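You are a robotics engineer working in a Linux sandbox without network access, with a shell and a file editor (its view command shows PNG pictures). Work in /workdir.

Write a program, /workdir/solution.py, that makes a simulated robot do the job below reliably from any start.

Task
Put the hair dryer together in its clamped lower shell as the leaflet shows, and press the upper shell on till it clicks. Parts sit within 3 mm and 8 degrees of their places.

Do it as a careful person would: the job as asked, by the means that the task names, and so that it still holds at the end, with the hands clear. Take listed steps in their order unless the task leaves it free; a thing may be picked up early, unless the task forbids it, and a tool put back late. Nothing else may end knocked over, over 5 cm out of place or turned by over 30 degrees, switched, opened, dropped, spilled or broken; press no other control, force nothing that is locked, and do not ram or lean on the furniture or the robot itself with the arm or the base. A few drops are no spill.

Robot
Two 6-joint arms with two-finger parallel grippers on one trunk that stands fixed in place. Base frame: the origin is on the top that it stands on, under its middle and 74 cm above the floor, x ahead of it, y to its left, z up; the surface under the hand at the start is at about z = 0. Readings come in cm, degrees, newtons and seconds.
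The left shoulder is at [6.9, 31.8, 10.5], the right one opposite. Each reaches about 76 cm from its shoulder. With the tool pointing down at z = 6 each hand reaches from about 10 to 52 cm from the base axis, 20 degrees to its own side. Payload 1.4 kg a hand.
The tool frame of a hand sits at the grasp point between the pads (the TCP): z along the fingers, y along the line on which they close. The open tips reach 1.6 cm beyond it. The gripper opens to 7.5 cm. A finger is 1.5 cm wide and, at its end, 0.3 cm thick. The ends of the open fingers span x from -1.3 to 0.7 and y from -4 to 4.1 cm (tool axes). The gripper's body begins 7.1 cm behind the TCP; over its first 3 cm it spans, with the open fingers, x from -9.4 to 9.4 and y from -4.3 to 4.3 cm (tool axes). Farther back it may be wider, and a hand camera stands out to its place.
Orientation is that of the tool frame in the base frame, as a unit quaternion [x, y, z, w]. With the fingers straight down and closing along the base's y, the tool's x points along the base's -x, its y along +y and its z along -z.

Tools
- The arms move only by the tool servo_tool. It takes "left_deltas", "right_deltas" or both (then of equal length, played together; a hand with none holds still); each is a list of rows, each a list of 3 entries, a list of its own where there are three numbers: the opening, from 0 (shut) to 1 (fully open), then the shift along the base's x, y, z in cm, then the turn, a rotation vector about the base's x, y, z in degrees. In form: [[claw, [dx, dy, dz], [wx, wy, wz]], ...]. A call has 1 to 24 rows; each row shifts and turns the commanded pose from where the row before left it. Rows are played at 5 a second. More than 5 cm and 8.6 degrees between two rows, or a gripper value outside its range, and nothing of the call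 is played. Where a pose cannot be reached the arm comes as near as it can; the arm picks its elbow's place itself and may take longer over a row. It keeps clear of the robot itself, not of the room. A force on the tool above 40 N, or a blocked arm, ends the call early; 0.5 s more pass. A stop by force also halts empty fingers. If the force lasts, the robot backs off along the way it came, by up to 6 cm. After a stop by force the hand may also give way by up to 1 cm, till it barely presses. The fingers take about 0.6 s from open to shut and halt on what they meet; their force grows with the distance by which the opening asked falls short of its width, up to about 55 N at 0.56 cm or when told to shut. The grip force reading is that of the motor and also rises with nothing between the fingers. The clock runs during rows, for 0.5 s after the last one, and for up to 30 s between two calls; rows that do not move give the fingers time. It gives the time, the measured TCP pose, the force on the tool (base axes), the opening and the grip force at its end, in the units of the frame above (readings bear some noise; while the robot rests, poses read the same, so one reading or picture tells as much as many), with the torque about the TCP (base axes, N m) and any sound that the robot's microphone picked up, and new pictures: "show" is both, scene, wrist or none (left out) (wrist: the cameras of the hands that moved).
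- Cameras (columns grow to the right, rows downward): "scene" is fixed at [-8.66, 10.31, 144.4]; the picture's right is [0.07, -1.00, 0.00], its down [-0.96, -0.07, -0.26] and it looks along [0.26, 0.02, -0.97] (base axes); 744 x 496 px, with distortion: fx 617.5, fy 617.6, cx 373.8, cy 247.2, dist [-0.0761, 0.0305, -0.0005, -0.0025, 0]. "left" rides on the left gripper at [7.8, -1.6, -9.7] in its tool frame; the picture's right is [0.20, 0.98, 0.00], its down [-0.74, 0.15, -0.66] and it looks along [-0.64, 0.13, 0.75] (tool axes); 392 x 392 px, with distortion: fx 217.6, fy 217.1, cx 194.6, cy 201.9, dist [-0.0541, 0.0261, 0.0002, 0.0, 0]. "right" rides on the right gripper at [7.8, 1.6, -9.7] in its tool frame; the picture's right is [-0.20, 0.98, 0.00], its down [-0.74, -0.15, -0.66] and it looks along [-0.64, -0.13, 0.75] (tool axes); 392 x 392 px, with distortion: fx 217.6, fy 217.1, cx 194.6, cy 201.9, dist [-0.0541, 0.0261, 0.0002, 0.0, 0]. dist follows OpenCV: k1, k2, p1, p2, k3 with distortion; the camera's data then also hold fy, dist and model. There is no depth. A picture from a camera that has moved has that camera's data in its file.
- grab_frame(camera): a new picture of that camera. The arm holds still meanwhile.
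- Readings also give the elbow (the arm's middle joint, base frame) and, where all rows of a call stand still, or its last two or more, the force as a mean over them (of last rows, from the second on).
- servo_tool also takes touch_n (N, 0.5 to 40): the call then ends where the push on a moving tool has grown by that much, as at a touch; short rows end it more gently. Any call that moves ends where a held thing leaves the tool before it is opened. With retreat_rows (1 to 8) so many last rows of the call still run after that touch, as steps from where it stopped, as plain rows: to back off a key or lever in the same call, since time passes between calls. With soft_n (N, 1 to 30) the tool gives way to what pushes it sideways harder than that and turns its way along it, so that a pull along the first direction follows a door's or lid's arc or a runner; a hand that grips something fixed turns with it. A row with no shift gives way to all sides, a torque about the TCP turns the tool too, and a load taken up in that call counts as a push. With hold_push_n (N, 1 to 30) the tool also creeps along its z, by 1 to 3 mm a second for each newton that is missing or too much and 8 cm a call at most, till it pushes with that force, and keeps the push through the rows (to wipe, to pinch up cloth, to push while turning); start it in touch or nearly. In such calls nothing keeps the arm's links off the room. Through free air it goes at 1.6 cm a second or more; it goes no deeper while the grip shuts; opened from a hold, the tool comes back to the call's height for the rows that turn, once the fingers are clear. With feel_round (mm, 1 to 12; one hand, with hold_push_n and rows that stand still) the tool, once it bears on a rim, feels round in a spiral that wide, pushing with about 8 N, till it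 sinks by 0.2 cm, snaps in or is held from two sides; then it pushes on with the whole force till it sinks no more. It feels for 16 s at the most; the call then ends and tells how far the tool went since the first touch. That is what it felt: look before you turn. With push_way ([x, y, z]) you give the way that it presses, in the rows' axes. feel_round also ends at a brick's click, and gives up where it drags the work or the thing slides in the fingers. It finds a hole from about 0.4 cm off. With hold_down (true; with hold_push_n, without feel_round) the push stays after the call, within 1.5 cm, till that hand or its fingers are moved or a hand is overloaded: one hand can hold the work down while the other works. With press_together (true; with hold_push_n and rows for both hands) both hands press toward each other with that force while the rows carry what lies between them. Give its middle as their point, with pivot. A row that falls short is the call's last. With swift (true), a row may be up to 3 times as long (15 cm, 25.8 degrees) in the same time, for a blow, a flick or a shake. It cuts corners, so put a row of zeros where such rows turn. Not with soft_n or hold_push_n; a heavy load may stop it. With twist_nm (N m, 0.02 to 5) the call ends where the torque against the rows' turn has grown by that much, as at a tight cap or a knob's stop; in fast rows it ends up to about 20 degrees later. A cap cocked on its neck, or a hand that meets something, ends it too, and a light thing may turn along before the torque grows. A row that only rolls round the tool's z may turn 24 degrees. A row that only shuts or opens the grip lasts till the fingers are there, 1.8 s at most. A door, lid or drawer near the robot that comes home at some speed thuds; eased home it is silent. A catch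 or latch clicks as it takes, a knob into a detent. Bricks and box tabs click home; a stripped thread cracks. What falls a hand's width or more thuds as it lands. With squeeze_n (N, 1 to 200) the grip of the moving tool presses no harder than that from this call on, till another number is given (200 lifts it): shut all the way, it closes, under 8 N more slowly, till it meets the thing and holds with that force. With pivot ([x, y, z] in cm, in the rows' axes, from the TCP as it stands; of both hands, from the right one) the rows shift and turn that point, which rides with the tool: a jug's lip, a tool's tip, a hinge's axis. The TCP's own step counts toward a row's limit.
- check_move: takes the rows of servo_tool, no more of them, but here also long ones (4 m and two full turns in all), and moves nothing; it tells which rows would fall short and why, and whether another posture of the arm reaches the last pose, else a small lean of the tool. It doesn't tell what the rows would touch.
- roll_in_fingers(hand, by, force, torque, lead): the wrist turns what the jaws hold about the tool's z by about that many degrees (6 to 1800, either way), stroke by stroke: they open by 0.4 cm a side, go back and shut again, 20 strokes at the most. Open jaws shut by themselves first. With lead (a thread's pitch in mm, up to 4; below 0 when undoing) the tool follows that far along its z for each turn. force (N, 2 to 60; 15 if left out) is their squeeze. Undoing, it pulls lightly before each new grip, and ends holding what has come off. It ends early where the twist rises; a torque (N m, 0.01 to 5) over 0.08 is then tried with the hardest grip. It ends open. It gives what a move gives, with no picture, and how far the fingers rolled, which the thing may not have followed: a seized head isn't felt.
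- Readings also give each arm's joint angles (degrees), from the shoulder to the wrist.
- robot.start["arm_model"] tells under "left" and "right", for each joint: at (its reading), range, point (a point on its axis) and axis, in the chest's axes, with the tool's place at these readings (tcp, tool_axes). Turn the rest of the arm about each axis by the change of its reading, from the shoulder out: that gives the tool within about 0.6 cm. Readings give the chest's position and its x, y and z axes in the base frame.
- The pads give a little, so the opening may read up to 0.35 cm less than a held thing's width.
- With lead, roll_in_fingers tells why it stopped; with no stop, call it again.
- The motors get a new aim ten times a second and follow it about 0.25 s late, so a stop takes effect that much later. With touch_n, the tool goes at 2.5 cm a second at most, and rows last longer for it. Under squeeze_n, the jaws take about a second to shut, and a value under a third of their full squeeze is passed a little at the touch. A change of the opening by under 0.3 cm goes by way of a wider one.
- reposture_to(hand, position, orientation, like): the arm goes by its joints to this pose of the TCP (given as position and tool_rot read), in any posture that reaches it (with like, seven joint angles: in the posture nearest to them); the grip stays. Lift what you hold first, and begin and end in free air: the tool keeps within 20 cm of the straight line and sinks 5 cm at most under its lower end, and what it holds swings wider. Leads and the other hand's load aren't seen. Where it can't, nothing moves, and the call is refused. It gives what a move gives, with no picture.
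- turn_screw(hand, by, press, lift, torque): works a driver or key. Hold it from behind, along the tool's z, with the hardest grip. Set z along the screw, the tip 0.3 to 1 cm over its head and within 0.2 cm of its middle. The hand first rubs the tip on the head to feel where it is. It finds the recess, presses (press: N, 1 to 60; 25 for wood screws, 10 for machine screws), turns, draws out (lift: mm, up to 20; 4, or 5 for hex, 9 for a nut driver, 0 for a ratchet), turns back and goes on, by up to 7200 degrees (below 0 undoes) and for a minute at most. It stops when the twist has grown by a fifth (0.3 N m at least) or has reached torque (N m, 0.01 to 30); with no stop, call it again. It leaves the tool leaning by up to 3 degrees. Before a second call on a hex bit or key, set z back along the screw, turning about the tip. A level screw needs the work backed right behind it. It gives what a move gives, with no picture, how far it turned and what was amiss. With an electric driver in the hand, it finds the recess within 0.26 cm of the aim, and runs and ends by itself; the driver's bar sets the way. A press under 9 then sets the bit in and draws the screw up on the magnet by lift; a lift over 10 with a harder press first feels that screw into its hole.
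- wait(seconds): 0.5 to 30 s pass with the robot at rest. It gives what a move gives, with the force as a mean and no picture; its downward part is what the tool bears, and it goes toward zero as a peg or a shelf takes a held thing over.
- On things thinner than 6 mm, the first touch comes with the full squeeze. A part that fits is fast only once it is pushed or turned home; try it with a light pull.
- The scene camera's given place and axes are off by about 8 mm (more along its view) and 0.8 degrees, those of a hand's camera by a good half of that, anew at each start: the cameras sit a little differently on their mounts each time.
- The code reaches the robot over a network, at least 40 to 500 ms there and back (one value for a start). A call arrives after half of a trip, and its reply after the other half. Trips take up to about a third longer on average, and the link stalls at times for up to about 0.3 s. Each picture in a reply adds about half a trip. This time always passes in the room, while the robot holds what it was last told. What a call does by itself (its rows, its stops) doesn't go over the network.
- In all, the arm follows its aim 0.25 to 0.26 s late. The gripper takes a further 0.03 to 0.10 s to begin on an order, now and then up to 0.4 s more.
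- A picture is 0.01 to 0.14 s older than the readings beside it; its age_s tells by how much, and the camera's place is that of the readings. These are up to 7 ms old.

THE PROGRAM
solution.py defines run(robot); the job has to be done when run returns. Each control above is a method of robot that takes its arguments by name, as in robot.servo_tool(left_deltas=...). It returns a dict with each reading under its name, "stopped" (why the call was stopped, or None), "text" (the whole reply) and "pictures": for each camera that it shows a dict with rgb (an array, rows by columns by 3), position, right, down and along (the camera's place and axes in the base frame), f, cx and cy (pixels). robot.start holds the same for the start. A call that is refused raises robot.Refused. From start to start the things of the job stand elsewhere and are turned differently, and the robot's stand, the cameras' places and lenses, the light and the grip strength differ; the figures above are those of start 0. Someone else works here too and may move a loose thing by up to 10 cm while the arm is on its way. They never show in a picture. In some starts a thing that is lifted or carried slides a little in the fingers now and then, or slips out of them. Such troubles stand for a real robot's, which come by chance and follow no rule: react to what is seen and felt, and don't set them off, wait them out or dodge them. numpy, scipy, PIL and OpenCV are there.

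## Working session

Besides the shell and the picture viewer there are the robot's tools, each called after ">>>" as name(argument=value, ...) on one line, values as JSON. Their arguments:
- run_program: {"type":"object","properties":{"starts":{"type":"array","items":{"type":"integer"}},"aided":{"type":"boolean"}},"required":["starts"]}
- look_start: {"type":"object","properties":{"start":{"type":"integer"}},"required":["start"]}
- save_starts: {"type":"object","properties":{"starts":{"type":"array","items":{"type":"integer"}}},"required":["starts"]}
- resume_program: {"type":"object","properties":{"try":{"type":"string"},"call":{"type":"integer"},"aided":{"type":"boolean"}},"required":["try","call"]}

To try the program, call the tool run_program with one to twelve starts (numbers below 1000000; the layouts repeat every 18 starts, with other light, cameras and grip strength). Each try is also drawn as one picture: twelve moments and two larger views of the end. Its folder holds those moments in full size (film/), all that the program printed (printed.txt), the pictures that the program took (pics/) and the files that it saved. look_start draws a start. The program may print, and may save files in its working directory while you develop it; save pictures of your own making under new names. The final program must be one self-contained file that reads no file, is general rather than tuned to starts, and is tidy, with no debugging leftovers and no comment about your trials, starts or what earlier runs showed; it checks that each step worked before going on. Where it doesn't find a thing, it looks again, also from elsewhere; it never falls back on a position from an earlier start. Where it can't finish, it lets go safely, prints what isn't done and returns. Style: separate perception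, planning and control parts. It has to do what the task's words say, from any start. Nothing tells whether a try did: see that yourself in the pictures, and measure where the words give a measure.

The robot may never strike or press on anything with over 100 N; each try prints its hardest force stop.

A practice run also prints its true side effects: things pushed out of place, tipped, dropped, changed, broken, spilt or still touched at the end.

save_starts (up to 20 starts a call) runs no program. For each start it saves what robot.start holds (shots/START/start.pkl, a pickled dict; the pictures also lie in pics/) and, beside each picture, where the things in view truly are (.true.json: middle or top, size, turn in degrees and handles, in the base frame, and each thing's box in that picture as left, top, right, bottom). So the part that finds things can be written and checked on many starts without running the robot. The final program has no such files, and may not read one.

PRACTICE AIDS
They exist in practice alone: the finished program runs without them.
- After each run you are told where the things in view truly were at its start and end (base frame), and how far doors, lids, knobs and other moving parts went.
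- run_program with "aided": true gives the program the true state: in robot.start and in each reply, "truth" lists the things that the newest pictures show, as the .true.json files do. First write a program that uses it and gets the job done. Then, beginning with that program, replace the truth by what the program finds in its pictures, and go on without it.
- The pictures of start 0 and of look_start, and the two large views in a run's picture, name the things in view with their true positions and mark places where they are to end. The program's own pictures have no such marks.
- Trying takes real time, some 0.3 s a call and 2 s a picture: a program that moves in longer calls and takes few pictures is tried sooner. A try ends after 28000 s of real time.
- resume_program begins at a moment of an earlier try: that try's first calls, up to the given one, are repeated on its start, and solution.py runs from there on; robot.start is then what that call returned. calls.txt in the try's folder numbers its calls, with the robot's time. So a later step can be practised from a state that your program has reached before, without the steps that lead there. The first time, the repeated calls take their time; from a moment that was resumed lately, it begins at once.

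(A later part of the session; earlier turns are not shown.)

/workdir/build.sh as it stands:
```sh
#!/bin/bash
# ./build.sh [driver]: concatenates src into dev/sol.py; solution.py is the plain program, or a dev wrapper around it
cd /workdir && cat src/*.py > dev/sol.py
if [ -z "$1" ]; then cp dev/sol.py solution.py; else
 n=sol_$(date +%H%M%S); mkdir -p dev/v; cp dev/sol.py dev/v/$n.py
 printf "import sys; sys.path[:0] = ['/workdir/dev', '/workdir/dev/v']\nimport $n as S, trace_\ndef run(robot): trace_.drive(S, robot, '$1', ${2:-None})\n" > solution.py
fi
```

```bash
cd /workdir && ./build.sh drop "([0,1,2,3,4],[2,3,4])" && cat solution.py && cat src/40_world.py
```

```text
import sys; sys.path[:0] = ['/workdir/dev', '/workdir/dev/v']
import sol_125050 as S, trace_
def run(robot): trace_.drive(S, robot, 'drop', ([0,1,2,3,4],[2,3,4]))

# ======================================================================================================================
# Perception: finding things and keeping track of them
# ======================================================================================================================

FAR = 2000.     # height of an eye that looks straight down on things


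def rated_fit(picture, thing, others, T, prior, spread):
    fit = fit_edges(picture, thing.mesh, others, T, prior, spread)
    if fit:
        fit.quality = np.sqrt(max(fit.colours, 0) * fit.edges) / thing.clarity
    return fit


def distinct(places):
    return [place for k, place in enumerate(places) if all(length(place - earlier) > 1.2 for earlier in places[:k])]


def top_probes(thing, rest):
    """Points, paints and weights that tell a thing from above: its upper faces, and a rim where it is not."""
    corners = apply(rest, thing.mesh.vertices)
    step = np.clip(thing.mesh.radius / 25, .2, .6)
    xs, ys = (np.arange(low - 2, high + 2, step) for low, high in zip(corners.min(0)[:2], corners.max(0)[:2]))
    xy = grid(xs, ys)
    rays = np.c_[xy * [-1, 1] / FAR, np.ones(len(xy))]
    depth, owner, paint, _ = cast(rays, [(thing.mesh, inv(shift(z=FAR) @ DOWN) @ rest)], np.zeros(3))
    away, nearest = distance_transform_edt((owner < 0).reshape(len(xs), -1), step, return_indices=True)
    away, nearest = away.ravel(), (nearest[0] * len(ys) + nearest[1]).ravel()
    groups = [np.flatnonzero((owner == 0) & (paint == k)) for k in np.unique(paint[owner == 0])]
    shares = np.sqrt([len(group) for group in groups])
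    groups = [thinned(group, 1 + int(130 * share / shares.sum())) for group, share in zip(groups, shares)]
    inside, rim = np.concatenate(groups), thinned(np.flatnonzero((away > 1.1) & (away < 1.9)), 60)
    chosen = np.r_[inside, rim]
    weights = np.r_[np.full(len(inside), 1 / len(inside)), np.full(len(rim), -.8 / len(rim))]
    return np.c_[xy[chosen], FAR - depth[nearest[chosen]]], paint[nearest[chosen]], weights


class TopView:
    """Pictures laid over one another on level planes. Masked pixels are left out."""
    CELL, PAD = .5, 64
    XS, YS = np.arange(-16, 100, CELL), np.arange(-70, 90, CELL)
    CELLS = grid(XS, YS).reshape(len(XS), len(YS), 2)
    LEVELS = np.array([.3, 1.8, 3.2, 4.6, 6.5, 10, 14, 18, 22])

    def __init__(self, pictures, masks):
        self.pictures, self.masks, self.layers = pictures, masks, {}

    def layer(self, level):
        """For each paint, its share in each cell; and how well each cell has been seen."""
        if level not in self.layers:
            cells = np.insert(self.CELLS, 2, self.LEVELS[level], -1)
            total, seen = np.zeros((len(PAINTS), *cells.shape[:2]), np.float32), np.zeros(cells.shape[:2], np.float32)
            for picture, mask in zip(self.pictures, self.masks):
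                P = apply(inv(picture.pose), cells)
                uv = picture.lens.project(P).astype(np.float32)
                fineness = picture.lens.focal[0] * (picture.pose[2, 3] - cells[..., 2]) / np.square(P).sum(-1)
                weight = picture.shows(P) * (sample(mask.astype(np.uint8), uv) == 0) * np.clip(fineness, 0, 8) ** 2
                total += np.array([sample(paint, uv) for paint in picture.paints]) * weight.astype(np.float32)
                seen += weight
            self.layers[level] = (total / (seen + .3)).astype(np.uint8), seen
        return self.layers[level]

    def share(self, paint):
        return self.layer(0)[0][PAINT[paint]] / 255

    def spots(self, level, paint, size):
        """A paint's share without the areas that are wider than that."""
        shares, seen = self.layer(level)
        areas = np.where(seen > .5, shares[paint] / (1 - .3 / (seen + .31)), 255).astype(np.float32)
        areas = cv2.morphologyEx(areas, cv2.MORPH_OPEN, np.ones((int(max(size, 8) / self.CELL) | 1,) * 2, np.uint8))
        return np.maximum(shares[paint] - areas, 0)

    def matches(self, thing, rest, allowed, count):
        """The places where a thing matches best: (score, pose), the best first."""
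        points, paints, weights = top_probes(thing, rest)
        levels = abs(points[:, 2:] - self.LEVELS).argmin(1)
        maps = {key: np.pad(self.spots(*key, 2.4 * thing.mesh.radius), self.PAD) for key in set(zip(levels, paints))}
        yaws = np.linspace(0, 360, int(np.clip(4 * thing.mesh.radius, 8, 60)), endpoint=False)
        best, best_yaw = np.full(allowed.shape, -1, np.float32), np.zeros(allowed.shape)
        for yaw in yaws:
            score = np.zeros_like(best)
            offsets = np.round(apply(rz(yaw), points)[:, :2] / self.CELL).astype(int) + self.PAD
            for (i, j), level, paint, weight in zip(offsets, levels, paints, weights):
                cv2.scaleAdd(maps[level, paint][i:i + len(self.XS), j:j + len(self.YS)], weight / 255, score, score)
            best_yaw[score > best] = yaw
            best = np.maximum(best, score)
        best, found = np.where(allowed, best, -1), []
        for _ in range(count):
            at = np.unravel_index(best.argmax(), best.shape)
            found.append((float(best[at]), shift(*self.CELLS[at]) @ rz(best_yaw[at]) @ rest))
            best[length(self.CELLS - self.CELLS[at]) < max(3, thing.mesh.radius / 2)] = -1
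        return found


class World:
    """What the robot knows: the filter, the things in it, the top view and the room that is free of walls."""
    GOOD = .6       # the quality from which a fit is believed

    def __init__(self, start):
        self.belief, self.rng = Belief(start), np.random.default_rng(0)
        self.known, self.survey, self.overview, self.inland = [], [], None, None
        self.opening, self.widths, self.tones, self.evidence = {}, {}, {}, {}
        self.read(start)
        self.footing = np.vstack([self.balls(hand)[0][:, :2] for hand in HANDS] + [[(-35, -38), (-35, 38)]])
        self.walls = ConvexHull(self.footing).equations

    def read(self, reply):
        for hand in HANDS:
            self.belief.read(hand, joint_angles(hand, read_pose(reply, hand)))
            self.opening[hand] = reply[f'{hand}_opening']

    def pose(self, thing):
        return self.belief.body(thing.name)

    def put(self, thing, T, sigmas, holder=None):
        self.belief.put(thing.name, T, sigmas, holder)
        if thing not in self.known:
            self.known.append(thing)

    def forget(self, thing):
        self.known = [other for other in self.known if other is not thing]
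        self.evidence.pop(thing, None)

    def tie(self, thing, anchor, offset, sigmas):
        """Put a thing at about that offset from another."""
        self.put(thing, self.pose(anchor) @ offset, [9, 9, 9, 30, 30, 30])
        self.belief.absorb(lambda x: inv(self.belief.body(anchor.name, x)) @ self.belief.body(thing.name, x),
                           offset, inv(covariance(offset, sigmas)))

    def holder(self, thing):
        return self.belief.holder[thing.name] if thing in self.known else None

    def in_dryer(self, part):
        return inv(self.pose(LOWER_SHELL)) @ self.pose(part)

    def held(self, hand):
        return next((thing for thing in self.known if self.belief.holder[thing.name] == hand), None)

    def blocks(self, but=()):
        return STAND + [block.placed(self.pose(thing)) for thing in self.known
                        if thing not in but and not self.belief.holder[thing.name] for block in thing.blocks]

    def balls(self, hand):
        return robot_balls(hand, self.belief.joints(hand), self.opening[hand])

    def support(self, xy, radius):
        """Height of the table or of the plate that lies on it there, and whether that is all even."""
        point = np.r_[xy, TRAY_Z / 2]
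        if min(block.distance(np.r_[xy, z]) for block in self.blocks(but=PARTS) for z in (2., 4.)) < radius / 2:
            return PLATE_Z, False
        for thing, z in ((LOWER_SHELL, PLATE_Z), (RACK, TRAY_Z)):
            if thing in self.known:
                plate = thing.blocks[0].placed(self.pose(thing))
                beyond = (abs(apply(inv(plate.T), point)) - plate.half)[:2].max()
                if beyond < radius:
                    return z * (beyond < 0), beyond < -radius
        near = length(TopView.CELLS - xy)
        ring = (near > radius / 2) & (near < radius + 1.5)
        blue, table = (self.overview.share(paint)[ring].sum() + 1e-6 for paint in ('blue', 'table'))
        return TRAY_Z * (blue > table), min(blue, table) < .15 * max(blue, table)

    # ---- pictures

    def picture(self, camera, data):
        tones = self.tones.setdefault(camera, [])
        tones.append(table_tone(data['rgb'], tones))
        picture = Picture(camera, data, tones[-1])
        picture.pose = self.belief.camera(camera)
        sets = [POST_BALLS.T[:3].T, POST_BALLS[:, 3]], *([values[:ARM_BALL_COUNT if hand == camera else None]
                                                          for values in self.balls(hand)] for hand in HANDS)
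        picture.cover_with_balls(*map(np.concatenate, zip(*sets)))
        if camera in HANDS:
            picture.posture, picture.gripper = self.belief.posture[camera], gripper_mesh(camera, self.opening[camera])
        return picture

    @contextmanager
    def at(self, picture):
        """Go back to the posture in which a picture was taken."""
        now = self.belief.posture.get(picture.camera)
        if now:
            self.belief.assume(picture.camera, picture.posture)
        picture.pose = self.belief.camera(picture.camera)
        yield
        picture.pose = self.belief.camera(picture.camera)
        if now:
            self.belief.assume(picture.camera, now)

    def bodies(self, picture, but=None):
        """Meshes and poses, in the camera's frame, of all that may hide something in a picture."""
        bodies = [(thing.mesh, inv(picture.pose) @ self.pose(thing)) for thing in self.known if thing is not but]
        if picture.gripper:
            bodies.append((picture.gripper, inv(self.belief.local((picture.camera, 'mount')))))
        return bodies

    def beside(self, picture, thing, T):
        """Those of the bodies that lie in the same direction as a thing at T."""
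        def cone(mesh, at):
            middle = apply(at, mesh.middle)
            return unit(middle), np.arcsin(mesh.radius / length(middle)) if length(middle) > mesh.radius else np.pi
        axis, angle = cone(thing.mesh, T)
        return [body for body in self.bodies(picture, thing)
                if np.arccos(np.clip(cone(*body)[0] @ axis, -1, 1)) < angle + cone(*body)[1] + .1]

    def top_view(self, pictures, but=()):
        """The top view without the robot's hands and the known things. Plates stay in it, as things may lie on them."""
        masks = []
        for picture in pictures:
            with self.at(picture):
                shown = [thing.mesh for thing in but]
                solids = [solid for mesh, T in self.bodies(picture) if mesh not in shown for solid in moved(T, *mesh.solids)
                          if solid[2] != PAINT['blue']]
                masks.append(picture.silhouette(solids, 4) | (picture.raw.min(-1) > GLARE))
        return TopView(pictures, masks)

    def map_room(self):
        """Bring the top view up to date. There is no wall where there is table."""
        self.overview = self.top_view(self.survey, but=PARTS)
        table = (self.overview.share('table') > .6).astype(np.uint8)
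        table = cv2.morphologyEx(table, cv2.MORPH_OPEN, cv2.getStructuringElement(cv2.MORPH_ELLIPSE, (11, 11))) > 0
        self.walls = ConvexHull(np.vstack([self.footing, TopView.CELLS[table]])).equations
        edges = ConvexHull(np.vstack([[(3, -40), (3, 40), (10, 0)], TopView.CELLS[table]])).equations
        self.inland = -(TopView.CELLS @ edges[:, :2].T + edges[:, 2]).max(-1)

    def wall_distance(self, points):
        return -(points[..., :2] @ self.walls[:, :2].T + self.walls[:, 2]).max(-1)

    # ---- fitting

    def calibrate(self, picture):
        """Find how a hand's camera sits from the fingers in its picture."""
        def relation(x):
            return inv(self.belief.local((picture.camera, 'mount'), x))
        T, spread = self.belief.predict(relation)
        fit = fit_edges(picture, picture.gripper, [], fit_colours(picture, picture.gripper, [], T, spread, self.rng)[1], T, spread)
        if fit and fit.edges > .5:
            self.belief.absorb(relation, fit.T, fit.information, fit.pull)
        return bool(fit and fit.edges > .5)

    def relation(self, picture, thing):
        return lambda x: inv(self.belief.camera(picture.camera, x)) @ self.belief.body(thing.name, x)

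    def fit(self, picture, thing, T, spread):
        others = self.beside(picture, thing, T)
        return rated_fit(picture, thing, others, fit_colours(picture, thing.mesh, others, T, spread, self.rng)[1], T, spread)

    def track(self, picture, thing, leeway=None):
        """Refine a known thing's pose from a picture. With a leeway, also try whether it has moved by that much."""
        with self.at(picture):
            relation = self.relation(picture, thing)
            T, spread = self.belief.predict(relation)
            fit = self.fit(picture, thing, T, spread)
            if leeway:
                wide = self.fit(picture, thing, T, spread + self.belief.spread(thing.name, leeway))
                lifted = wide and self.holder(thing) and (picture.pose @ (wide.T - T))[2, 3] > -.1
                if wide and wide.quality > max(self.GOOD, (fit.quality if fit else 0) + (.3 if lifted else .1)):
                    self.belief.loosen(thing.name, leeway)
                    fit = wide
            if not fit or fit.quality < self.GOOD or fit.size < 8:
                return None
            self.belief.absorb(relation, fit.T, fit.information, fit.pull)
        if thing in self.evidence:
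            self.evidence[thing] += self.direction(picture, thing)
        return fit

    def bears_out(self, picture, part):
        """Tell whether a picture leaves no doubt that a part is where it is believed to be."""
        fit = self.track(picture, part)
        return bool(fit and fit.quality > part.sure)

    def direction(self, picture, part):
        """The area in a picture that speaks for a part's direction, less that which speaks for the opposite one."""
        with self.at(picture):
            T = inv(picture.pose) @ self.pose(part)
            others = self.beside(picture, part, T)
        step = part.mesh.radius / 25
        points = T[:3, 3] + np.insert(grid(*[np.arange(-32, 33) * step] * 2), 2, 0, 1)
        points = points[picture.shows(points)]
        column, row = (picture.lens.project(points) + .5).astype(int).T
        own, opposite = (cast(points / points[:, 2:], [(part.mesh, T @ rz(yaw)), *others], picture.pose[2, :3])[2] for yaw in (0, 180))
        return (picture.paints[own, row, column] / 255 - picture.paints[opposite, row, column] / 255).sum() * step ** 2

    def guesses(self, picture, thing, poses, sigmas, count):
        """Quality and base pose of the best fits from some poses, the best first."""
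        trials = []
        with self.at(picture):
            camera, doubt = self.belief.predict(partial(self.belief.camera, picture.camera))
            for T in poses:
                seen = inv(camera) @ T
                carry = adjoint(inv(seen))
                spread, others = covariance(T, sigmas) + carry @ doubt @ carry.T, self.beside(picture, thing, seen)
                trials.append((*fit_colours(picture, thing.mesh, others, seen, spread, self.rng), seen, spread, others))
            fits = [rated_fit(picture, thing, others, found, seen, spread)
                    for _, found, seen, spread, others in sorted(trials, key=lambda trial: -trial[0])[:count]]
        return sorted([(fit.quality, camera @ fit.T, fit) for fit in fits if fit and fit.size > 8], key=lambda guess: -guess[0])

    def adopt(self, picture, thing, T, fit, sigmas):
        self.put(thing, T, sigmas)
        with self.at(picture):
            self.belief.absorb(self.relation(picture, thing), fit.T, fit.information, fit.pull)

    def best_pictures(self, pictures, thing, T, least=1.):
        """Those of the pictures that show a thing at T, the best first."""
        merits = []
        for picture in pictures:
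            P = apply(inv(picture.pose) @ T, thinned(thing.mesh.points, 100))
            shown = picture.shows(P) & (P[:, 1] < (0 if picture.gripper else np.inf))
            merits.append(shown.mean() ** 2 * picture.lens.focal[0] / length(P).mean())
        return [pictures[k] for k in np.argsort(merits)[::-1] if merits[k] > least]

    def locate_fixed(self, thing, likeness=None, hints=()):
        """Find the fixture, the rack or the leaflet in the survey."""
        likeness, found = likeness or thing, []
        matches = self.top_view(self.survey).matches(likeness, shift(), np.ones(TopView.CELLS.shape[:2], bool), 3)
        for T in [T for _, T in matches] + list(hints):
            for picture in self.best_pictures(self.survey, thing, T)[:2]:
                found += [(*guess, picture) for guess in self.guesses(picture, likeness, [T], [2, 2, .03, .05, .05, 4], 1)]
        if found:
            quality, T, fit, picture = max(found, key=lambda guess: guess[0])
            if quality > self.GOOD:
                self.adopt(picture, thing, upright(T, 0.), fit, [4, 4, .03, .05, .05, 6])

    def study_survey(self):
        """Find the fixed things that are still missing, and with them the room."""
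        if LOWER_SHELL not in self.known:
            self.locate_fixed(LOWER_SHELL)
        if RACK not in self.known:
            self.locate_fixed(RACK, FULL_RACK)
            for part in DISC_PARTS * (RACK in self.known):
                self.tie(part, RACK, DISCS[part.name][0], [.1, .1, .05, 2, .1, 1])
        if LEAFLET not in self.known:
            behind = [upright(self.pose(LOWER_SHELL), 0) @ shift(11, y) for y in (-4, 0, 4) if LOWER_SHELL in self.known]
            self.locate_fixed(LEAFLET, hints=behind)
        self.map_room()

    def remoteness(self, T):
        """How much it speaks against a find that it is far from the dryer."""
        return max(length((T - self.pose(LOWER_SHELL))[:2, 3]) - 55, 0) / 60

    def candidates(self, part, rests, pictures, near=None):
        """Places where a loose part may lie, by all the pictures together and by the last one alone."""
        cells = np.insert(TopView.CELLS, 2, .3, -1)
        barred = STAND + ([BEHIND_LEAFLET.placed(self.pose(LEAFLET))] if LEAFLET in self.known else [])
        allowed = np.min([area.distance(cells) for area in barred] + [self.inland], 0) > min(part.mesh.radius / 2, 3)
        if near is not None:
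            allowed &= length(TopView.CELLS - near[:2]) < 13 + part.mesh.radius / 2
        places = []
        for group in [pictures] + [pictures[-1:]] * (len(pictures) > 1):
            view = self.top_view(group)
            matches = [(score - self.remoteness(T), T) for rest in rests for score, T in view.matches(part, rest, allowed, 3)]
            matches.sort(key=lambda match: -match[0])
            places += distinct([part.middle(T) for score, T in matches if score > max(.1, .6 * matches[0][0])])[:3]
        return distinct(places + ([] if near is None else [near]))

    def strays(self, part, picture):
        """Places on the known things where a picture shows a part's colours instead of theirs."""
        step, own = 3, np.unique(part.mesh.paints)
        columns, rows = (np.arange(0, size, step) for size in picture.lens.size)
        uv = grid(columns, rows)
        with self.at(picture):
            rays, bodies = picture.lens.rays(uv), self.bodies(picture, part)
            depth, owner, paint, _ = cast(rays, bodies, picture.pose[2, :3])
        on = np.isin(owner, [k for k, (mesh, _) in enumerate(bodies) if mesh not in (picture.gripper, LEAFLET.mesh)])
        points = rays * np.where(on, depth, 0)[:, None]
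        alien = PAINT_TONES[own] @ PAINT_TONES[paint].T == 0
        shown = (picture.paints[own][:, ::step, ::step].swapaxes(1, 2).reshape(len(own), -1) / 255 * alien).max(0)
        marked = np.flatnonzero(picture.shows(points) & (shown > .5))
        area, places = np.square(step * depth[marked] / picture.lens.focal[0]), []
        together = length(rays[marked, None] - rays[marked]) * depth[marked, None] < part.mesh.radius
        while len(places) < 2 and len(marked) and (together @ area).max() > .25 * part.mesh.radius ** 2:
            group = together[(together @ area).argmax()]
            middle = rays[marked[group]].mean(0) * (np.percentile(depth[marked[group]], 25) - part.mesh.radius / 3)
            places.append(apply(picture.pose, middle))
            area = area * ~group
        return places

    def sunk(self, part, T):
        """The share of a part at T that would lie below the top of the table, the fixture or the rack's holders."""
        points, eye = apply(T, thinned(part.mesh.points, 60)), shift(*T[:2, 3], FAR) @ DOWN
        P = apply(inv(eye), points)
        solid = [LOWER_SHELL] + [RACK] * (RACK in self.known and part not in DISC_PARTS)
        bodies = [(thing.mesh, inv(eye) @ self.pose(thing)) for thing in solid]
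        tops = np.clip(FAR - cast(P / P[:, 2:], bodies, np.zeros(3))[0], 0, part.seat[2, 3] - .5)
        return np.mean(points[:, 2] < tops - .4)

    def best_guess(self, pictures, part, poses, sigmas):
        """The best fit from some poses: its quality in all the pictures, the pose it came from and its fit to the first."""
        best = 0., None, None
        for quality, T, fit in self.guesses(pictures[0], part, poses, sigmas, max(5, len(poses) // 8))[:3 + len(poses) // 50]:
            others = [self.guesses(picture, part, [T], [.3, .3, .2, 1, 1, 3], 1) for picture in pictures[1:]]
            quality = np.mean([quality] + [guess[0][0] if guess else quality - .15 for guess in others])
            quality -= self.sunk(part, T) + self.remoteness(T)
            if quality > best[0]:
                start = min(poses, key=lambda pose: length(difference(pose, T)[3:]))
                best = quality, shift(*(T - start)[:2, 3]) @ start, fit
        return best

    def lying(self, part, xy, rests):
        """Poses in which a part may lie at a place, and how far it may be from one of them."""
        z, even = self.support(xy, min(part.mesh.radius, 4 if part in DISC_PARTS else 2.5))
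        poses = [shift(*(xy - part.middle(rz(yaw) @ rest)[:2]), z) @ rz(yaw) @ rest
                 for rest in rests for yaw in np.arange(0, 180 if part.reversible and not part.round else 360, 30)]
        tilt = min(6, 20 / part.mesh.radius)
        return poses, [.6, .6, *([.05, 1, 1] if even and part is not UPPER_SHELL else [.3, tilt, tilt]), 12, 12 * part.round]

    def caught(self, part, place):
        """The same for a part that may be caught on something in any way."""
        turns = Rotation.concatenate([Rotation.create_group('I') * Rotation.random(random_state=self.rng) for _ in range(3)])
        return list(pose(turns, place - turns.apply(part.mesh.middle))), [.5, .5, .5, 12, 12, 12, 0]

    def trials(self, part, pictures, near, hints):
        """Groups of poses to try for a part, the likely ones first: bonus, poses and how far it may be from them."""
        places = self.candidates(part, part.rests[:1], pictures, near)
        for place in places:
            yield -.03, *self.lying(part, place[:2], part.rests[:1])
        for T in hints:
            yield 0., [T], [.4, .4, .3, 5, 5, 5, 12 * part.round]
        if unusual := part.rests[1:] + part.props:
            places = distinct(self.candidates(part, unusual, pictures, near) + places)
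            for place in places:
                yield -.07, *self.lying(part, place[:2], unusual)
        if near is not None:
            places = [place for picture in pictures[-2:] for place in self.strays(part, picture)] + [
                place for place in places if not self.support(place[:2], part.mesh.radius)[1]]
            for place in distinct([place for place in places if length(place - near) < 15])[:3]:
                yield -.12, *self.caught(part, place)

    def recognise(self, part, pictures, near=None, hints=()):
        """Look for a loose part in some pictures and take it in. Hints are poses in which it may well be.
        Gives the quality of the find, or 0."""
        self.forget(part)
        best = self.GOOD,
        for bonus, poses, sigmas in self.trials(part, pictures, near, hints):
            if chosen := self.best_pictures(pictures, part, poses[0])[:2]:
                quality, T, fit = self.best_guess(chosen, part, poses, sigmas)
                if quality + bonus > best[0]:
                    best = quality + bonus, chosen, T, fit, np.multiply(sigmas, [6, 6, 1, 1, 1, 2.5, 1])
            if best[0] > part.sure + .1:
                break
        if len(best) == 1:
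            return 0.
        quality, (first, *others), *guess = best
        self.adopt(first, part, *guess)
        for picture in others:
            self.track(picture, part)
        return quality

    def turn_round(self, part):
        """Take a part to be turned end for end."""
        self.put(part, self.belief.local(part.name) @ rz(180), [.5, .5, .2, 3, 3, 5], self.holder(part))
        self.evidence[part] *= -1

    def settle_direction(self, part, pictures, earlier):
        """Turn a part round if the pictures, or sure earlier poses, say so. Tells whether they leave no doubt.
        Every later picture of it adds to the evidence."""
        if not part.lookalike:
            return True
        evidence = sum(self.direction(picture, part) for picture in pictures)
        for T, (yaw, weight) in product(earlier, ((0, 2), (180, -2))):
            change = difference(T, self.pose(part) @ rz(yaw))
            evidence += weight * (length(change[:3]) < 1.5 and length(change[3:]) < 35)
        self.evidence[part] = evidence
        if evidence < 0:
            self.turn_round(part)
            for picture in pictures:
                self.track(picture, part)
        return abs(evidence) > 1

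    def touch_down(self, part, z):
        """Take in that a held part has come to rest with its origin at that height."""
        T = shift(z=z - self.pose(part)[2, 3]) @ self.pose(part)
        self.belief.absorb(partial(self.belief.body, part.name), T, inv(covariance(T, [50, 50, .1, 500, 500, 500])))
```

>>> run_program(starts=[44,46,47,50], aided=true)

```text
start 44: the program ran to its end; ended at 2501 s after 1241 calls; force stops 0; side effects: none; picture: runs/022_start44/film.png
truly, at the start (base frame, cm): nozzle grille middle [31.5, 39.0, 3.0], turned -90.0 degrees; lint filter middle [32.5, 44.0, 4.1], turned -90.0 degrees; intake grille middle [32.5, 49.0, 4.1], turned -90.0 degrees; heater coil middle [57.9, 52.5, 2.6], turned -144.0 degrees; fan motor middle [16.2, 24.5, 3.6], turned -25.0 degrees; cool-air button middle [18.6, 5.1, 1.6], turned -31.0 degrees; heat switch middle [49.1, 8.4, 1.6], turned -74.0 degrees; speed switch middle [35.7, 3.8, 1.6], turned 146.0 degrees; capacitor middle [27.7, -33.2, 1.1], turned 134.0 degrees; cord sleeve middle [23.8, -14.3, 1.2], turned 134.0 degrees; upper dryer shell middle [49.0, -21.7, 2.2], turned 15.0 degrees; clean sled middle [30.0, 91.0, 1.6], turned -90.0 degrees; taped drive lid middle [42.1, 87.0, 2.5], turned -90.0 degrees
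truly, at the end (base frame, cm): nozzle grille middle [40.5, 31.3, 5.1], turned -90.0 degrees; lint filter middle [40.5, 16.4, 5.1], turned -90.0 degrees; intake grille middle [40.5, 15.0, 5.1], turned -90.0 degrees; heater coil middle [40.5, 27.6, 5.4], turned -90.0 degrees; fan motor middle [40.5, 20.2, 5.1], turned -90.0 degrees; cool-air button middle [18.6, 5.1, 1.6], turned -31.0 degrees; heat switch middle [49.1, 8.4, 1.6], turned -74.0 degrees; speed switch middle [35.7, 3.8, 1.6], turned 146.0 degrees; capacitor middle [27.7, -33.2, 1.1], turned 134.0 degrees; cord sleeve middle [23.8, -14.3, 1.2], turned 134.0 degrees; upper dryer shell middle [49.0, -21.7, 2.2], turned 15.0 degrees; leaflet middle [61.7, 20.2, 13.3], turned -90.0 degrees
nozzle grille: let go
nozzle grille: the nozzle grille did not go in
nozzle grille: the fingers did not close on the nozzle grille
nozzle grille: the nozzle grille is not where it was
nozzle grille: the nozzle grille was not found
nozzle grille: the nozzle grille was not found
nozzle grille: the nozzle grille was not found
nozzle grille: the nozzle grille was not found
GAVE UP the nozzle grille could not be fitted
lint filter: let go
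   [1115] heard: thud
intake grille: let go
fitted ['heater', 'fan mo', 'lint f', 'intake']
calls 1241 cpu 880 s robot time 2500.6 MB 375

start 46: the program ran to its end; ended at 1017 s after 687 calls; force stops 0; side effects: none; picture: runs/022_start46/film.png
truly, at the start (base frame, cm): nozzle grille middle [26.5, 44.0, 3.0], turned -90.0 degrees; lint filter middle [27.5, 49.0, 4.1], turned -90.0 degrees; intake grille middle [27.5, 54.0, 4.1], turned -90.0 degrees; heater coil middle [12.1, 46.7, 2.6], turned -170.0 degrees; fan motor middle [30.1, 64.2, 3.6], turned -117.0 degrees; cool-air button middle [20.2, 15.9, 1.6], turned 132.0 degrees; heat switch middle [24.3, 4.3, 1.6], turned 63.0 degrees; speed switch middle [40.7, 8.8, 1.6], turned 62.0 degrees; capacitor middle [31.9, -23.8, 1.4], turned -20.0 degrees; cord sleeve middle [16.8, -20.2, 1.2], turned 153.0 degrees; upper dryer shell middle [54.6, -13.0, 2.1], turned 99.0 degrees; leaflet middle [57.5, 23.4, 13.3], turned -91.0 degrees
truly, at the end (base frame, cm): nozzle grille middle [35.5, 36.1, 5.1], turned 90.0 degrees; lint filter middle [35.5, 21.4, 5.1], turned 90.0 degrees; intake grille middle [35.5, 20.1, 5.2], turned -91.0 degrees; heater coil middle [35.5, 32.5, 5.2], turned -90.0 degrees; fan motor middle [35.5, 25.1, 5.1], turned -90.0 degrees; cool-air button middle [20.2, 15.9, 1.6], turned 132.0 degrees; heat switch middle [24.3, 4.3, 1.6], turned 63.0 degrees; speed switch middle [40.7, 8.8, 1.6], turned 62.0 degrees; capacitor middle [31.9, -23.8, 1.4], turned -20.0 degrees; cord sleeve middle [16.8, -20.2, 1.2], turned 153.0 degrees; upper dryer shell middle [54.6, -13.0, 2.1], turned 99.0 degrees; leaflet middle [57.5, 23.4, 13.3], turned -91.0 degrees
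heater coil: the heater coil is not where it was
nozzle grille: let go
nozzle grille: the fingers did not close on the nozzle grille
nozzle grille: the fingers did not close on the nozzle grille
nozzle grille: the fingers did not close on the nozzle grille
lint filter: let go
intake grille: let go
fitted ['heater', 'fan mo', 'nozzle', 'lint f', 'intake']
calls 687 cpu 187 s robot time 1017.4 MB 215

start 47: the program ran to its end; ended at 991 s after 505 calls; force stops 2, the hardest at 41 N; side effects: none; picture: runs/022_start47/film.png
truly, at the start (base frame, cm): nozzle grille middle [26.5, 44.0, 3.0], turned -90.0 degrees; lint filter middle [27.5, 49.0, 4.1], turned -90.0 degrees; intake grille middle [27.5, 54.0, 4.1], turned -90.0 degrees; heater coil middle [21.1, 62.9, 2.6], turned -4.0 degrees; fan motor middle [31.7, 67.5, 3.6], turned -96.0 degrees; cool-air button middle [33.2, 4.7, 1.6], turned 65.0 degrees; heat switch middle [37.1, 4.7, 1.6], turned 8.0 degrees; speed switch middle [44.7, 28.4, 1.6], turned -129.0 degrees; capacitor middle [31.9, -16.8, 1.4], turned -101.0 degrees; cord sleeve middle [31.6, 10.4, 1.2], turned -153.0 degrees; upper dryer shell middle [51.3, -12.5, 2.1], turned -74.0 degrees; clean sled middle [25.0, 96.0, 1.6], turned -90.0 degrees; taped drive lid middle [37.1, 92.0, 2.5], turned -90.0 degrees
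truly, at the end (base frame, cm): nozzle grille middle [35.5, 36.3, 5.1], turned 90.0 degrees; lint filter middle [15.9, -10.9, 0.2], turned -149.0 degrees; intake grille middle [35.5, 20.2, 5.1], turned -90.0 degrees; heater coil middle [35.5, 32.5, 5.2], turned -90.0 degrees; fan motor middle [35.5, 25.0, 5.1], turned -90.0 degrees; cool-air button middle [33.2, 4.7, 1.6], turned 65.0 degrees; heat switch middle [37.1, 4.7, 1.6], turned 8.0 degrees; speed switch middle [45.2, 27.7, 1.6], turned -153.0 degrees; capacitor middle [31.9, -16.8, 1.4], turned -101.0 degrees; cord sleeve middle [31.6, 10.4, 1.2], turned -153.0 degrees; upper dryer shell middle [51.3, -12.5, 2.1], turned -74.0 degrees; leaflet middle [57.6, 22.0, 13.3], turned -90.0 degrees
nozzle grille: let go
   [142] STOPPED stopped in row 1 (left hand): the force on the tool passed its limit at 41 N (the readings are from after the stop); the commanded pose is now the measured one
nozzle grille: stopped in row 1 (left hand): the force on the tool passed its limit at 41 N (the readings are from after the stop); the commanded pose is now the measured one
lint filter: let go
lint filter: the fingers did not close on the lint filter
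   [322] STOPPED stopped in row 1 (left hand): the force on the tool passed its limit at 40 N (the readings are from after the stop); the commanded pose is now the measured one
lint filter: stopped in row 1 (left hand): the force on the tool passed its limit at 40 N (the readings are from after the stop); the commanded pose is now the measured one
lint filter: the fingers did not close on the lint filter
lint filter: the fingers did not close on the lint filter
lint filter: the fingers did not close on the lint filter
GAVE UP the lint filter could not be fitted
intake grille: let go
fitted ['heater', 'fan mo', 'nozzle', 'intake']
calls 505 cpu 151 s robot time 991.1 MB 222

start 50: the program ran to its end; ended at 1734 s after 1113 calls; force stops 2, the hardest at 46 N; side effects: none; picture: runs/022_start50/film.png
truly, at the start (base frame, cm): nozzle grille middle [31.5, 39.0, 3.0], turned -90.0 degrees; lint filter middle [32.5, 44.0, 4.1], turned -90.0 degrees; intake grille middle [32.5, 49.0, 4.1], turned -90.0 degrees; heater coil middle [31.4, 33.6, 3.1], turned -63.0 degrees; fan motor middle [46.8, 62.0, 3.6], turned -112.0 degrees; cool-air button middle [36.7, 1.8, 1.6], turned -44.0 degrees; heat switch middle [22.5, -26.0, 1.6], turned -40.0 degrees; speed switch middle [47.5, -1.0, 1.6], turned -2.0 degrees; capacitor middle [38.7, 10.0, 1.1], turned 148.0 degrees; cord sleeve middle [42.2, -36.5, 1.2], turned 63.0 degrees; upper dryer shell middle [52.6, -19.5, 2.2], turned 79.0 degrees; clean sled middle [30.0, 91.0, 1.6], turned -90.0 degrees; taped drive lid middle [42.1, 87.0, 2.5], turned -90.0 degrees
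truly, at the end (base frame, cm): nozzle grille middle [40.5, 31.3, 5.1], turned -90.0 degrees; lint filter middle [40.5, 16.4, 5.1], turned 90.0 degrees; intake grille middle [40.5, 15.1, 5.1], turned 90.0 degrees; heater coil middle [40.5, 27.5, 5.1], turned -90.0 degrees; fan motor middle [40.5, 20.2, 5.1], turned -90.0 degrees; cool-air button middle [36.7, 1.8, 1.6], turned -44.0 degrees; heat switch middle [22.5, -26.0, 1.6], turned -40.0 degrees; speed switch middle [47.5, -1.0, 1.6], turned -2.0 degrees; capacitor middle [38.7, 10.0, 1.1], turned 148.0 degrees; cord sleeve middle [42.2, -36.5, 1.2], turned 63.0 degrees; upper dryer shell middle [52.6, -19.5, 2.2], turned 79.0 degrees; leaflet middle [61.0, 25.6, 13.3], turned -91.0 degrees
nozzle grille: let go
nozzle grille: the fingers did not close on the nozzle grille
nozzle grille: the fingers did not close on the nozzle grille
   [253] STOPPED stopped in row 1 (left hand): the force on the tool passed its limit at 46 N (the readings are from after the stop); the commanded pose is now the measured one
nozzle grille: stopped in row 1 (left hand): the force on the tool passed its limit at 46 N (the readings are from after the stop); the commanded pose is now the measured one
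   [292] STOPPED stopped in row 1 (left hand): the force on the tool passed its limit at 40 N (the readings are from after the stop); the commanded pose is now the measured one
nozzle grille: stopped in row 1 (left hand): the force on the tool passed its limit at 40 N (the readings are from after the stop); the commanded pose is now the measured one
   [321] STOPPED stopped in row 1 (left hand): the held thing left the tool; the commanded pose is now the measured one
nozzle grille: stopped in row 1 (left hand): the held thing left the tool; the commanded pose is now the measured one
nozzle grille: the nozzle grille did not go in
   [731] STOPPED stopped in row 1 (left hand): the held thing left the tool; the commanded pose is now the measured one
nozzle grille: stopped in row 1 (left hand): the held thing left the tool; the commanded pose is now the measured one
lint filter: let go
lint filter: the left hand fell short
   [901] heard: thud
intake grille: let go
fitted ['heater', 'fan mo', 'nozzle', 'lint f', 'intake']
calls 1113 cpu 249 s robot time 1734.2 MB 248
```

```bash
cd /workdir && grep -E "LET GO|ROUTE|SETBACK|recognise|opening|IN PLACE" runs/022_start44/log.txt | cut -c1-220 | sed -n 12,110p
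```

```text
[37] opening left 0.00 -> 5.13 grip 33.1
[39] ROUTE heater coil left lean30 w5.2 to [10. 55.] > left lean10 w5.4 to [42. 28.] 2.6 (0s)
[55] opening left 6.40 -> 6.41 grip 0.0
[57] ROUTE heater coil left lean10 w5.4 to [42. 28.] 0.1 (0s)
[67] opening left 0.00 -> 5.31 grip 32.9
[69] ROUTE heater coil left lean10 w5.4 to [42. 28.] 0.1 (0s)
[177] opening left 5.90 -> 5.94 grip 0.1
[179] IN PLACE? heater coil True [-0.07 -0.08 -0.15] [0.15 1.79] truth {'name': 'heater coil', 'centre': [40.5, 27.7, 5.4], 'size': [5.4, 5.2, 5.2], 'yaw': -90.0, 'tilt': 10, 'foot_top_z': [2.2, 8.7]}
[181] recognise fan motor [181] q0.67 at [39.85 81.73  4.11] y-2 err [23.65 57.23  0.51] y-67 (t0) 5s
[184] recognise fan motor [184] q0.00  17s
[186] recognise fan motor [184, 186] q0.00  24s
[204] recognise fan motor [189, 192, 195, 198, 200, 202, 204] q0.00  9s
[206] recognise fan motor [206] q0.89 at [16.82 24.07  3.58] y65 err [ 0.62 -0.43 -0.02] y0 (t0) 17s
[209] recognise fan motor [206, 209] q0.95 at [16.89 23.95  3.56] y65 err [ 0.69 -0.55 -0.04] y-0 (t0) 2s
[209] ROUTE fan motor left lean10 w4.0 to [42. 19.] 0.5 (0s)
[222] opening left 0.00 -> 3.98 grip 33.5
[224] ROUTE fan motor left lean9 w4.0 to [42. 19.] 0.1 (0s)
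[256] opening left 4.50 -> 4.44 grip 0.1
[258] IN PLACE? fan motor True [ 0.03  0.08 -0.04] [0.09 0.57] truth {'name': 'fan motor', 'centre': [40.5, 20.1, 5.1], 'size': [5.4, 7.2, 7.2], 'yaw': -90.0, 'tilt': 4, 'foot_top_z': [1.3, 9.0]}
[258] ROUTE nozzle grille left lean10 w0.4 to [42. 31.] 0.4 (0s)
[267] opening left 0.00 -> 0.3 grip 34.9
[269] ROUTE nozzle grille left lean11 w0.4 to [42. 31.] 0.2 (0s)
[270] LET GO nozzle grille at [41.14 31.41 12.88]
[271] SETBACK let go
[275] recognise nozzle grille [275] q0.82 at [48.53 32.8   0.26] y-7 err [ 1.13 -0.1  -0.34] y83 (t83) 14s
[277] recognise nozzle grille [275, 277] q0.84 at [48.33 32.73  0.29] y-41 err [ 0.93 -0.17 -0.31] y49 (t83) 12s
[277] ROUTE nozzle grille left lean44 w5.1 to [32. 39.] > left lean30 w0.4 to [41. 31.] 20.1 (3s)
[288] opening left 0.00 -> 4.99 grip 33.8
[290] ROUTE nozzle grille left lean45 w5.1 to [32. 39.] > left lean30 w0.4 to [41. 31.] 9.9 (18s)
[485] SETBACK the nozzle grille did not go in
[487] ROUTE nozzle grille left lean45 w5.1 to [41. 31.] 11.6 (17s)
[588] opening left 5.62 -> 5.56 grip 0.1
[590] IN PLACE? nozzle grille False [0.13 0.14 0.98] [0.76 2.84] truth {'name': 'nozzle grille', 'centre': [40.5, 31.2, 5.1], 'size': [0.4, 5.2, 5.2], 'yaw': -91.0, 'tilt': 25, 'foot_top_z': [1.7, 8.6]}
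[590] ROUTE nozzle grille left lean10 w0.4 to [41. 31.] 1.8 (0s)
[608] opening left 0.00 -> 0.01 grip 19.4
[610] opening left 1.10 -> 1.11 grip 0.1
[611] SETBACK the fingers did not close on the nozzle grille
[615] recognise nozzle grille [615] q0.84 at [40.73 31.06  5.94] y-4 err [ 0.23 -0.24  0.84] y-4 (t25) 15s
[617] recognise nozzle grille [615, 617] q0.76 at [40.77 31.12  5.69] y-0 err [ 0.27 -0.18  0.59] y-0 (t25) 18s
[619] recognise nozzle grille [615, 617, 619] q0.89 at [40.88 31.48  5.37] y4 err [0.38 0.18 0.27] y4 (t25) 2s
[619] IN PLACE? nozzle grille False [-0.57  0.22  0.19] [0.63 4.52] truth {'name': 'nozzle grille', 'centre': [40.5, 31.3, 5.1], 'size': [0.4, 5.2, 5.2], 'yaw': -90.0, 'tilt': 25, 'foot_top_z': [1.7, 8.6]}
[619] ROUTE nozzle grille left lean33 w0.4 to [41. 31.] 3.7 (1s)
[627] SETBACK the nozzle grille is not where it was
[631] recognise nozzle grille [631] q0.71 at [43.25 31.19  3.28] y179 err [ 2.75 -0.11 -1.82] y-1 (t25) 16s
[633] recognise nozzle grille [631, 633] q0.00  15s
[635] recognise nozzle grille [635] q0.00  5s
[638] recognise nozzle grille [638] q0.00  10s
[640] recognise nozzle grille [638, 640] q0.00  17s
[658] recognise nozzle grille [643, 645, 648, 651, 653, 656, 658] q0.00  8s
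[661] recognise nozzle grille [661] q0.82 at [45.18 80.55  2.28] y-1 err [ 4.68 49.25 -2.82] y-1 (t25) 13s
[663] recognise nozzle grille [661, 663] q0.76 at [45.07 81.02  1.85] y-1 err [ 4.57 49.72 -3.25] y-1 (t25) 19s
[666] recognise nozzle grille [661, 663, 666] q0.00  20s
[668] recognise nozzle grille [668] q0.67 at [40.65 81.26  3.02] y180 err [ 0.15 49.96 -2.08] y-0 (t25) 14s
[670] recognise nozzle grille [668, 670] q0.00  20s
[672] recognise nozzle grille [672] q0.73 at [45.08 80.57  2.4 ] y1 err [ 4.58 49.27 -2.7 ] y1 (t25) 10s
[674] recognise nozzle grille [672, 674] q0.78 at [46.57 81.12  1.86] y-1 err [ 6.07 49.82 -3.24] y-1 (t25) 20s
[677] recognise nozzle grille [672, 674, 677] q0.00  19s
[677] SETBACK the nozzle grille was not found
[682] recognise nozzle grille [682] q0.00  6s
[685] recognise nozzle grille [685] q0.74 at [36.42 83.44  3.02] y90 err [-4.08 52.14 -2.08] y90 (t25) 12s
[687] recognise nozzle grille [685, 687] q0.00  16s
[704] recognise nozzle grille [690, 692, 695, 698, 700, 702, 704] q0.72 at [36.3  81.99  3.02] y-90 err [-4.2  50.69 -2.08] y90 (t25) 7s
[707] recognise nozzle grille [707] q0.64 at [36.47 82.45  3.21] y41 err [-4.03 51.15 -1.89] y41 (t25) 10s
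[711] recognise nozzle grille [707, 711] q0.00  17s
[711] SETBACK the nozzle grille was not found
[716] recognise nozzle grille [716] q0.73 at [36.31 81.91  3.02] y-90 err [-4.19 50.61 -2.08] y90 (t25) 6s
[719] recognise nozzle grille [719] q0.79 at [36.23 83.05  3.11] y89 err [-4.27 51.75 -1.99] y89 (t25) 13s
[721] recognise nozzle grille [719, 721] q0.00  12s
[737] recognise nozzle grille [723, 725, 727, 730, 733, 735, 737] q0.00  8s
[740] recognise nozzle grille [740] q0.67 at [36.34 82.16  3.11] y-90 err [-4.16 50.86 -1.99] y90 (t25) 15s
[742] recognise nozzle grille [740, 742] q0.00  17s
[744] recognise nozzle grille [744] q0.00  10s
[746] recognise nozzle grille [744, 746] q0.00  18s
[748] recognise nozzle grille [748] q0.00  12s
[751] recognise nozzle grille [748, 751] q0.00  16s
[751] SETBACK the nozzle grille was not found
[756] recognise nozzle grille [756] q0.00  6s
[759] recognise nozzle grille [759] q0.00  11s
[762] recognise nozzle grille [759, 762] q0.00  17s
[780] recognise nozzle grille [765, 767, 770, 774, 776, 778, 780] q0.00  8s
[783] recognise nozzle grille [783] q0.72 at [36.41 82.94  3.12] y90 err [-4.09 51.64 -1.98] y-90 (t25) 13s
[786] recognise nozzle grille [783, 786] q0.00  16s
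[788] recognise nozzle grille [788] q0.66 at [40.84 81.16  3.02] y-180 err [ 0.34 49.86 -2.08] y0 (t25) 15s
[790] recognise nozzle grille [788, 790] q0.00  18s
[792] recognise nozzle grille [792] q0.67 at [38.39 80.79  3.02] y-0 err [-2.11 49.49 -2.08] y-0 (t25) 12s
[794] recognise nozzle grille [792, 794] q0.00  21s
[794] SETBACK the nozzle grille was not found
[796] ROUTE lint filter left lean10 w0.4 to [41. 16.] 0.2 (0s)
[809] opening left 0.00 -> 0.29 grip 34.8
[811] ROUTE lint filter left lean10 w0.4 to [41. 16.] 0.1 (0s)
[812] LET GO lint filter at [32.75 43.87  8.82]
[813] SETBACK let go
[817] recognise lint filter [817] q1.02 at [33.37 40.45  1.08] y-130 err [ 1.27 -0.05 -1.12] y50 (t95) 0s
[819] recognise lint filter [817, 819] q1.04 at [32.86 40.64  2.01] y-154 err [ 0.76  0.14 -0.19] y26 (t95) 3s
[819] ROUTE lint filter left lean44 w7.2 to [33. 44.] > left lean30 w0.4 to [41. 16.] 13.1 (4s)
[847] opening left 0.00 -> 6.98 grip 33.5
[849] ROUTE lint filter left lean43 w7.2 to [33. 44.] > left lean30 w0.4 to [41. 16.] 5.3 (1s)
[1043] opening left 7.70 -> 7.49 grip 0.0
[1045] ROUTE lint filter left lean10 w0.4 to [41. 16.] 0.9 (0s)
```

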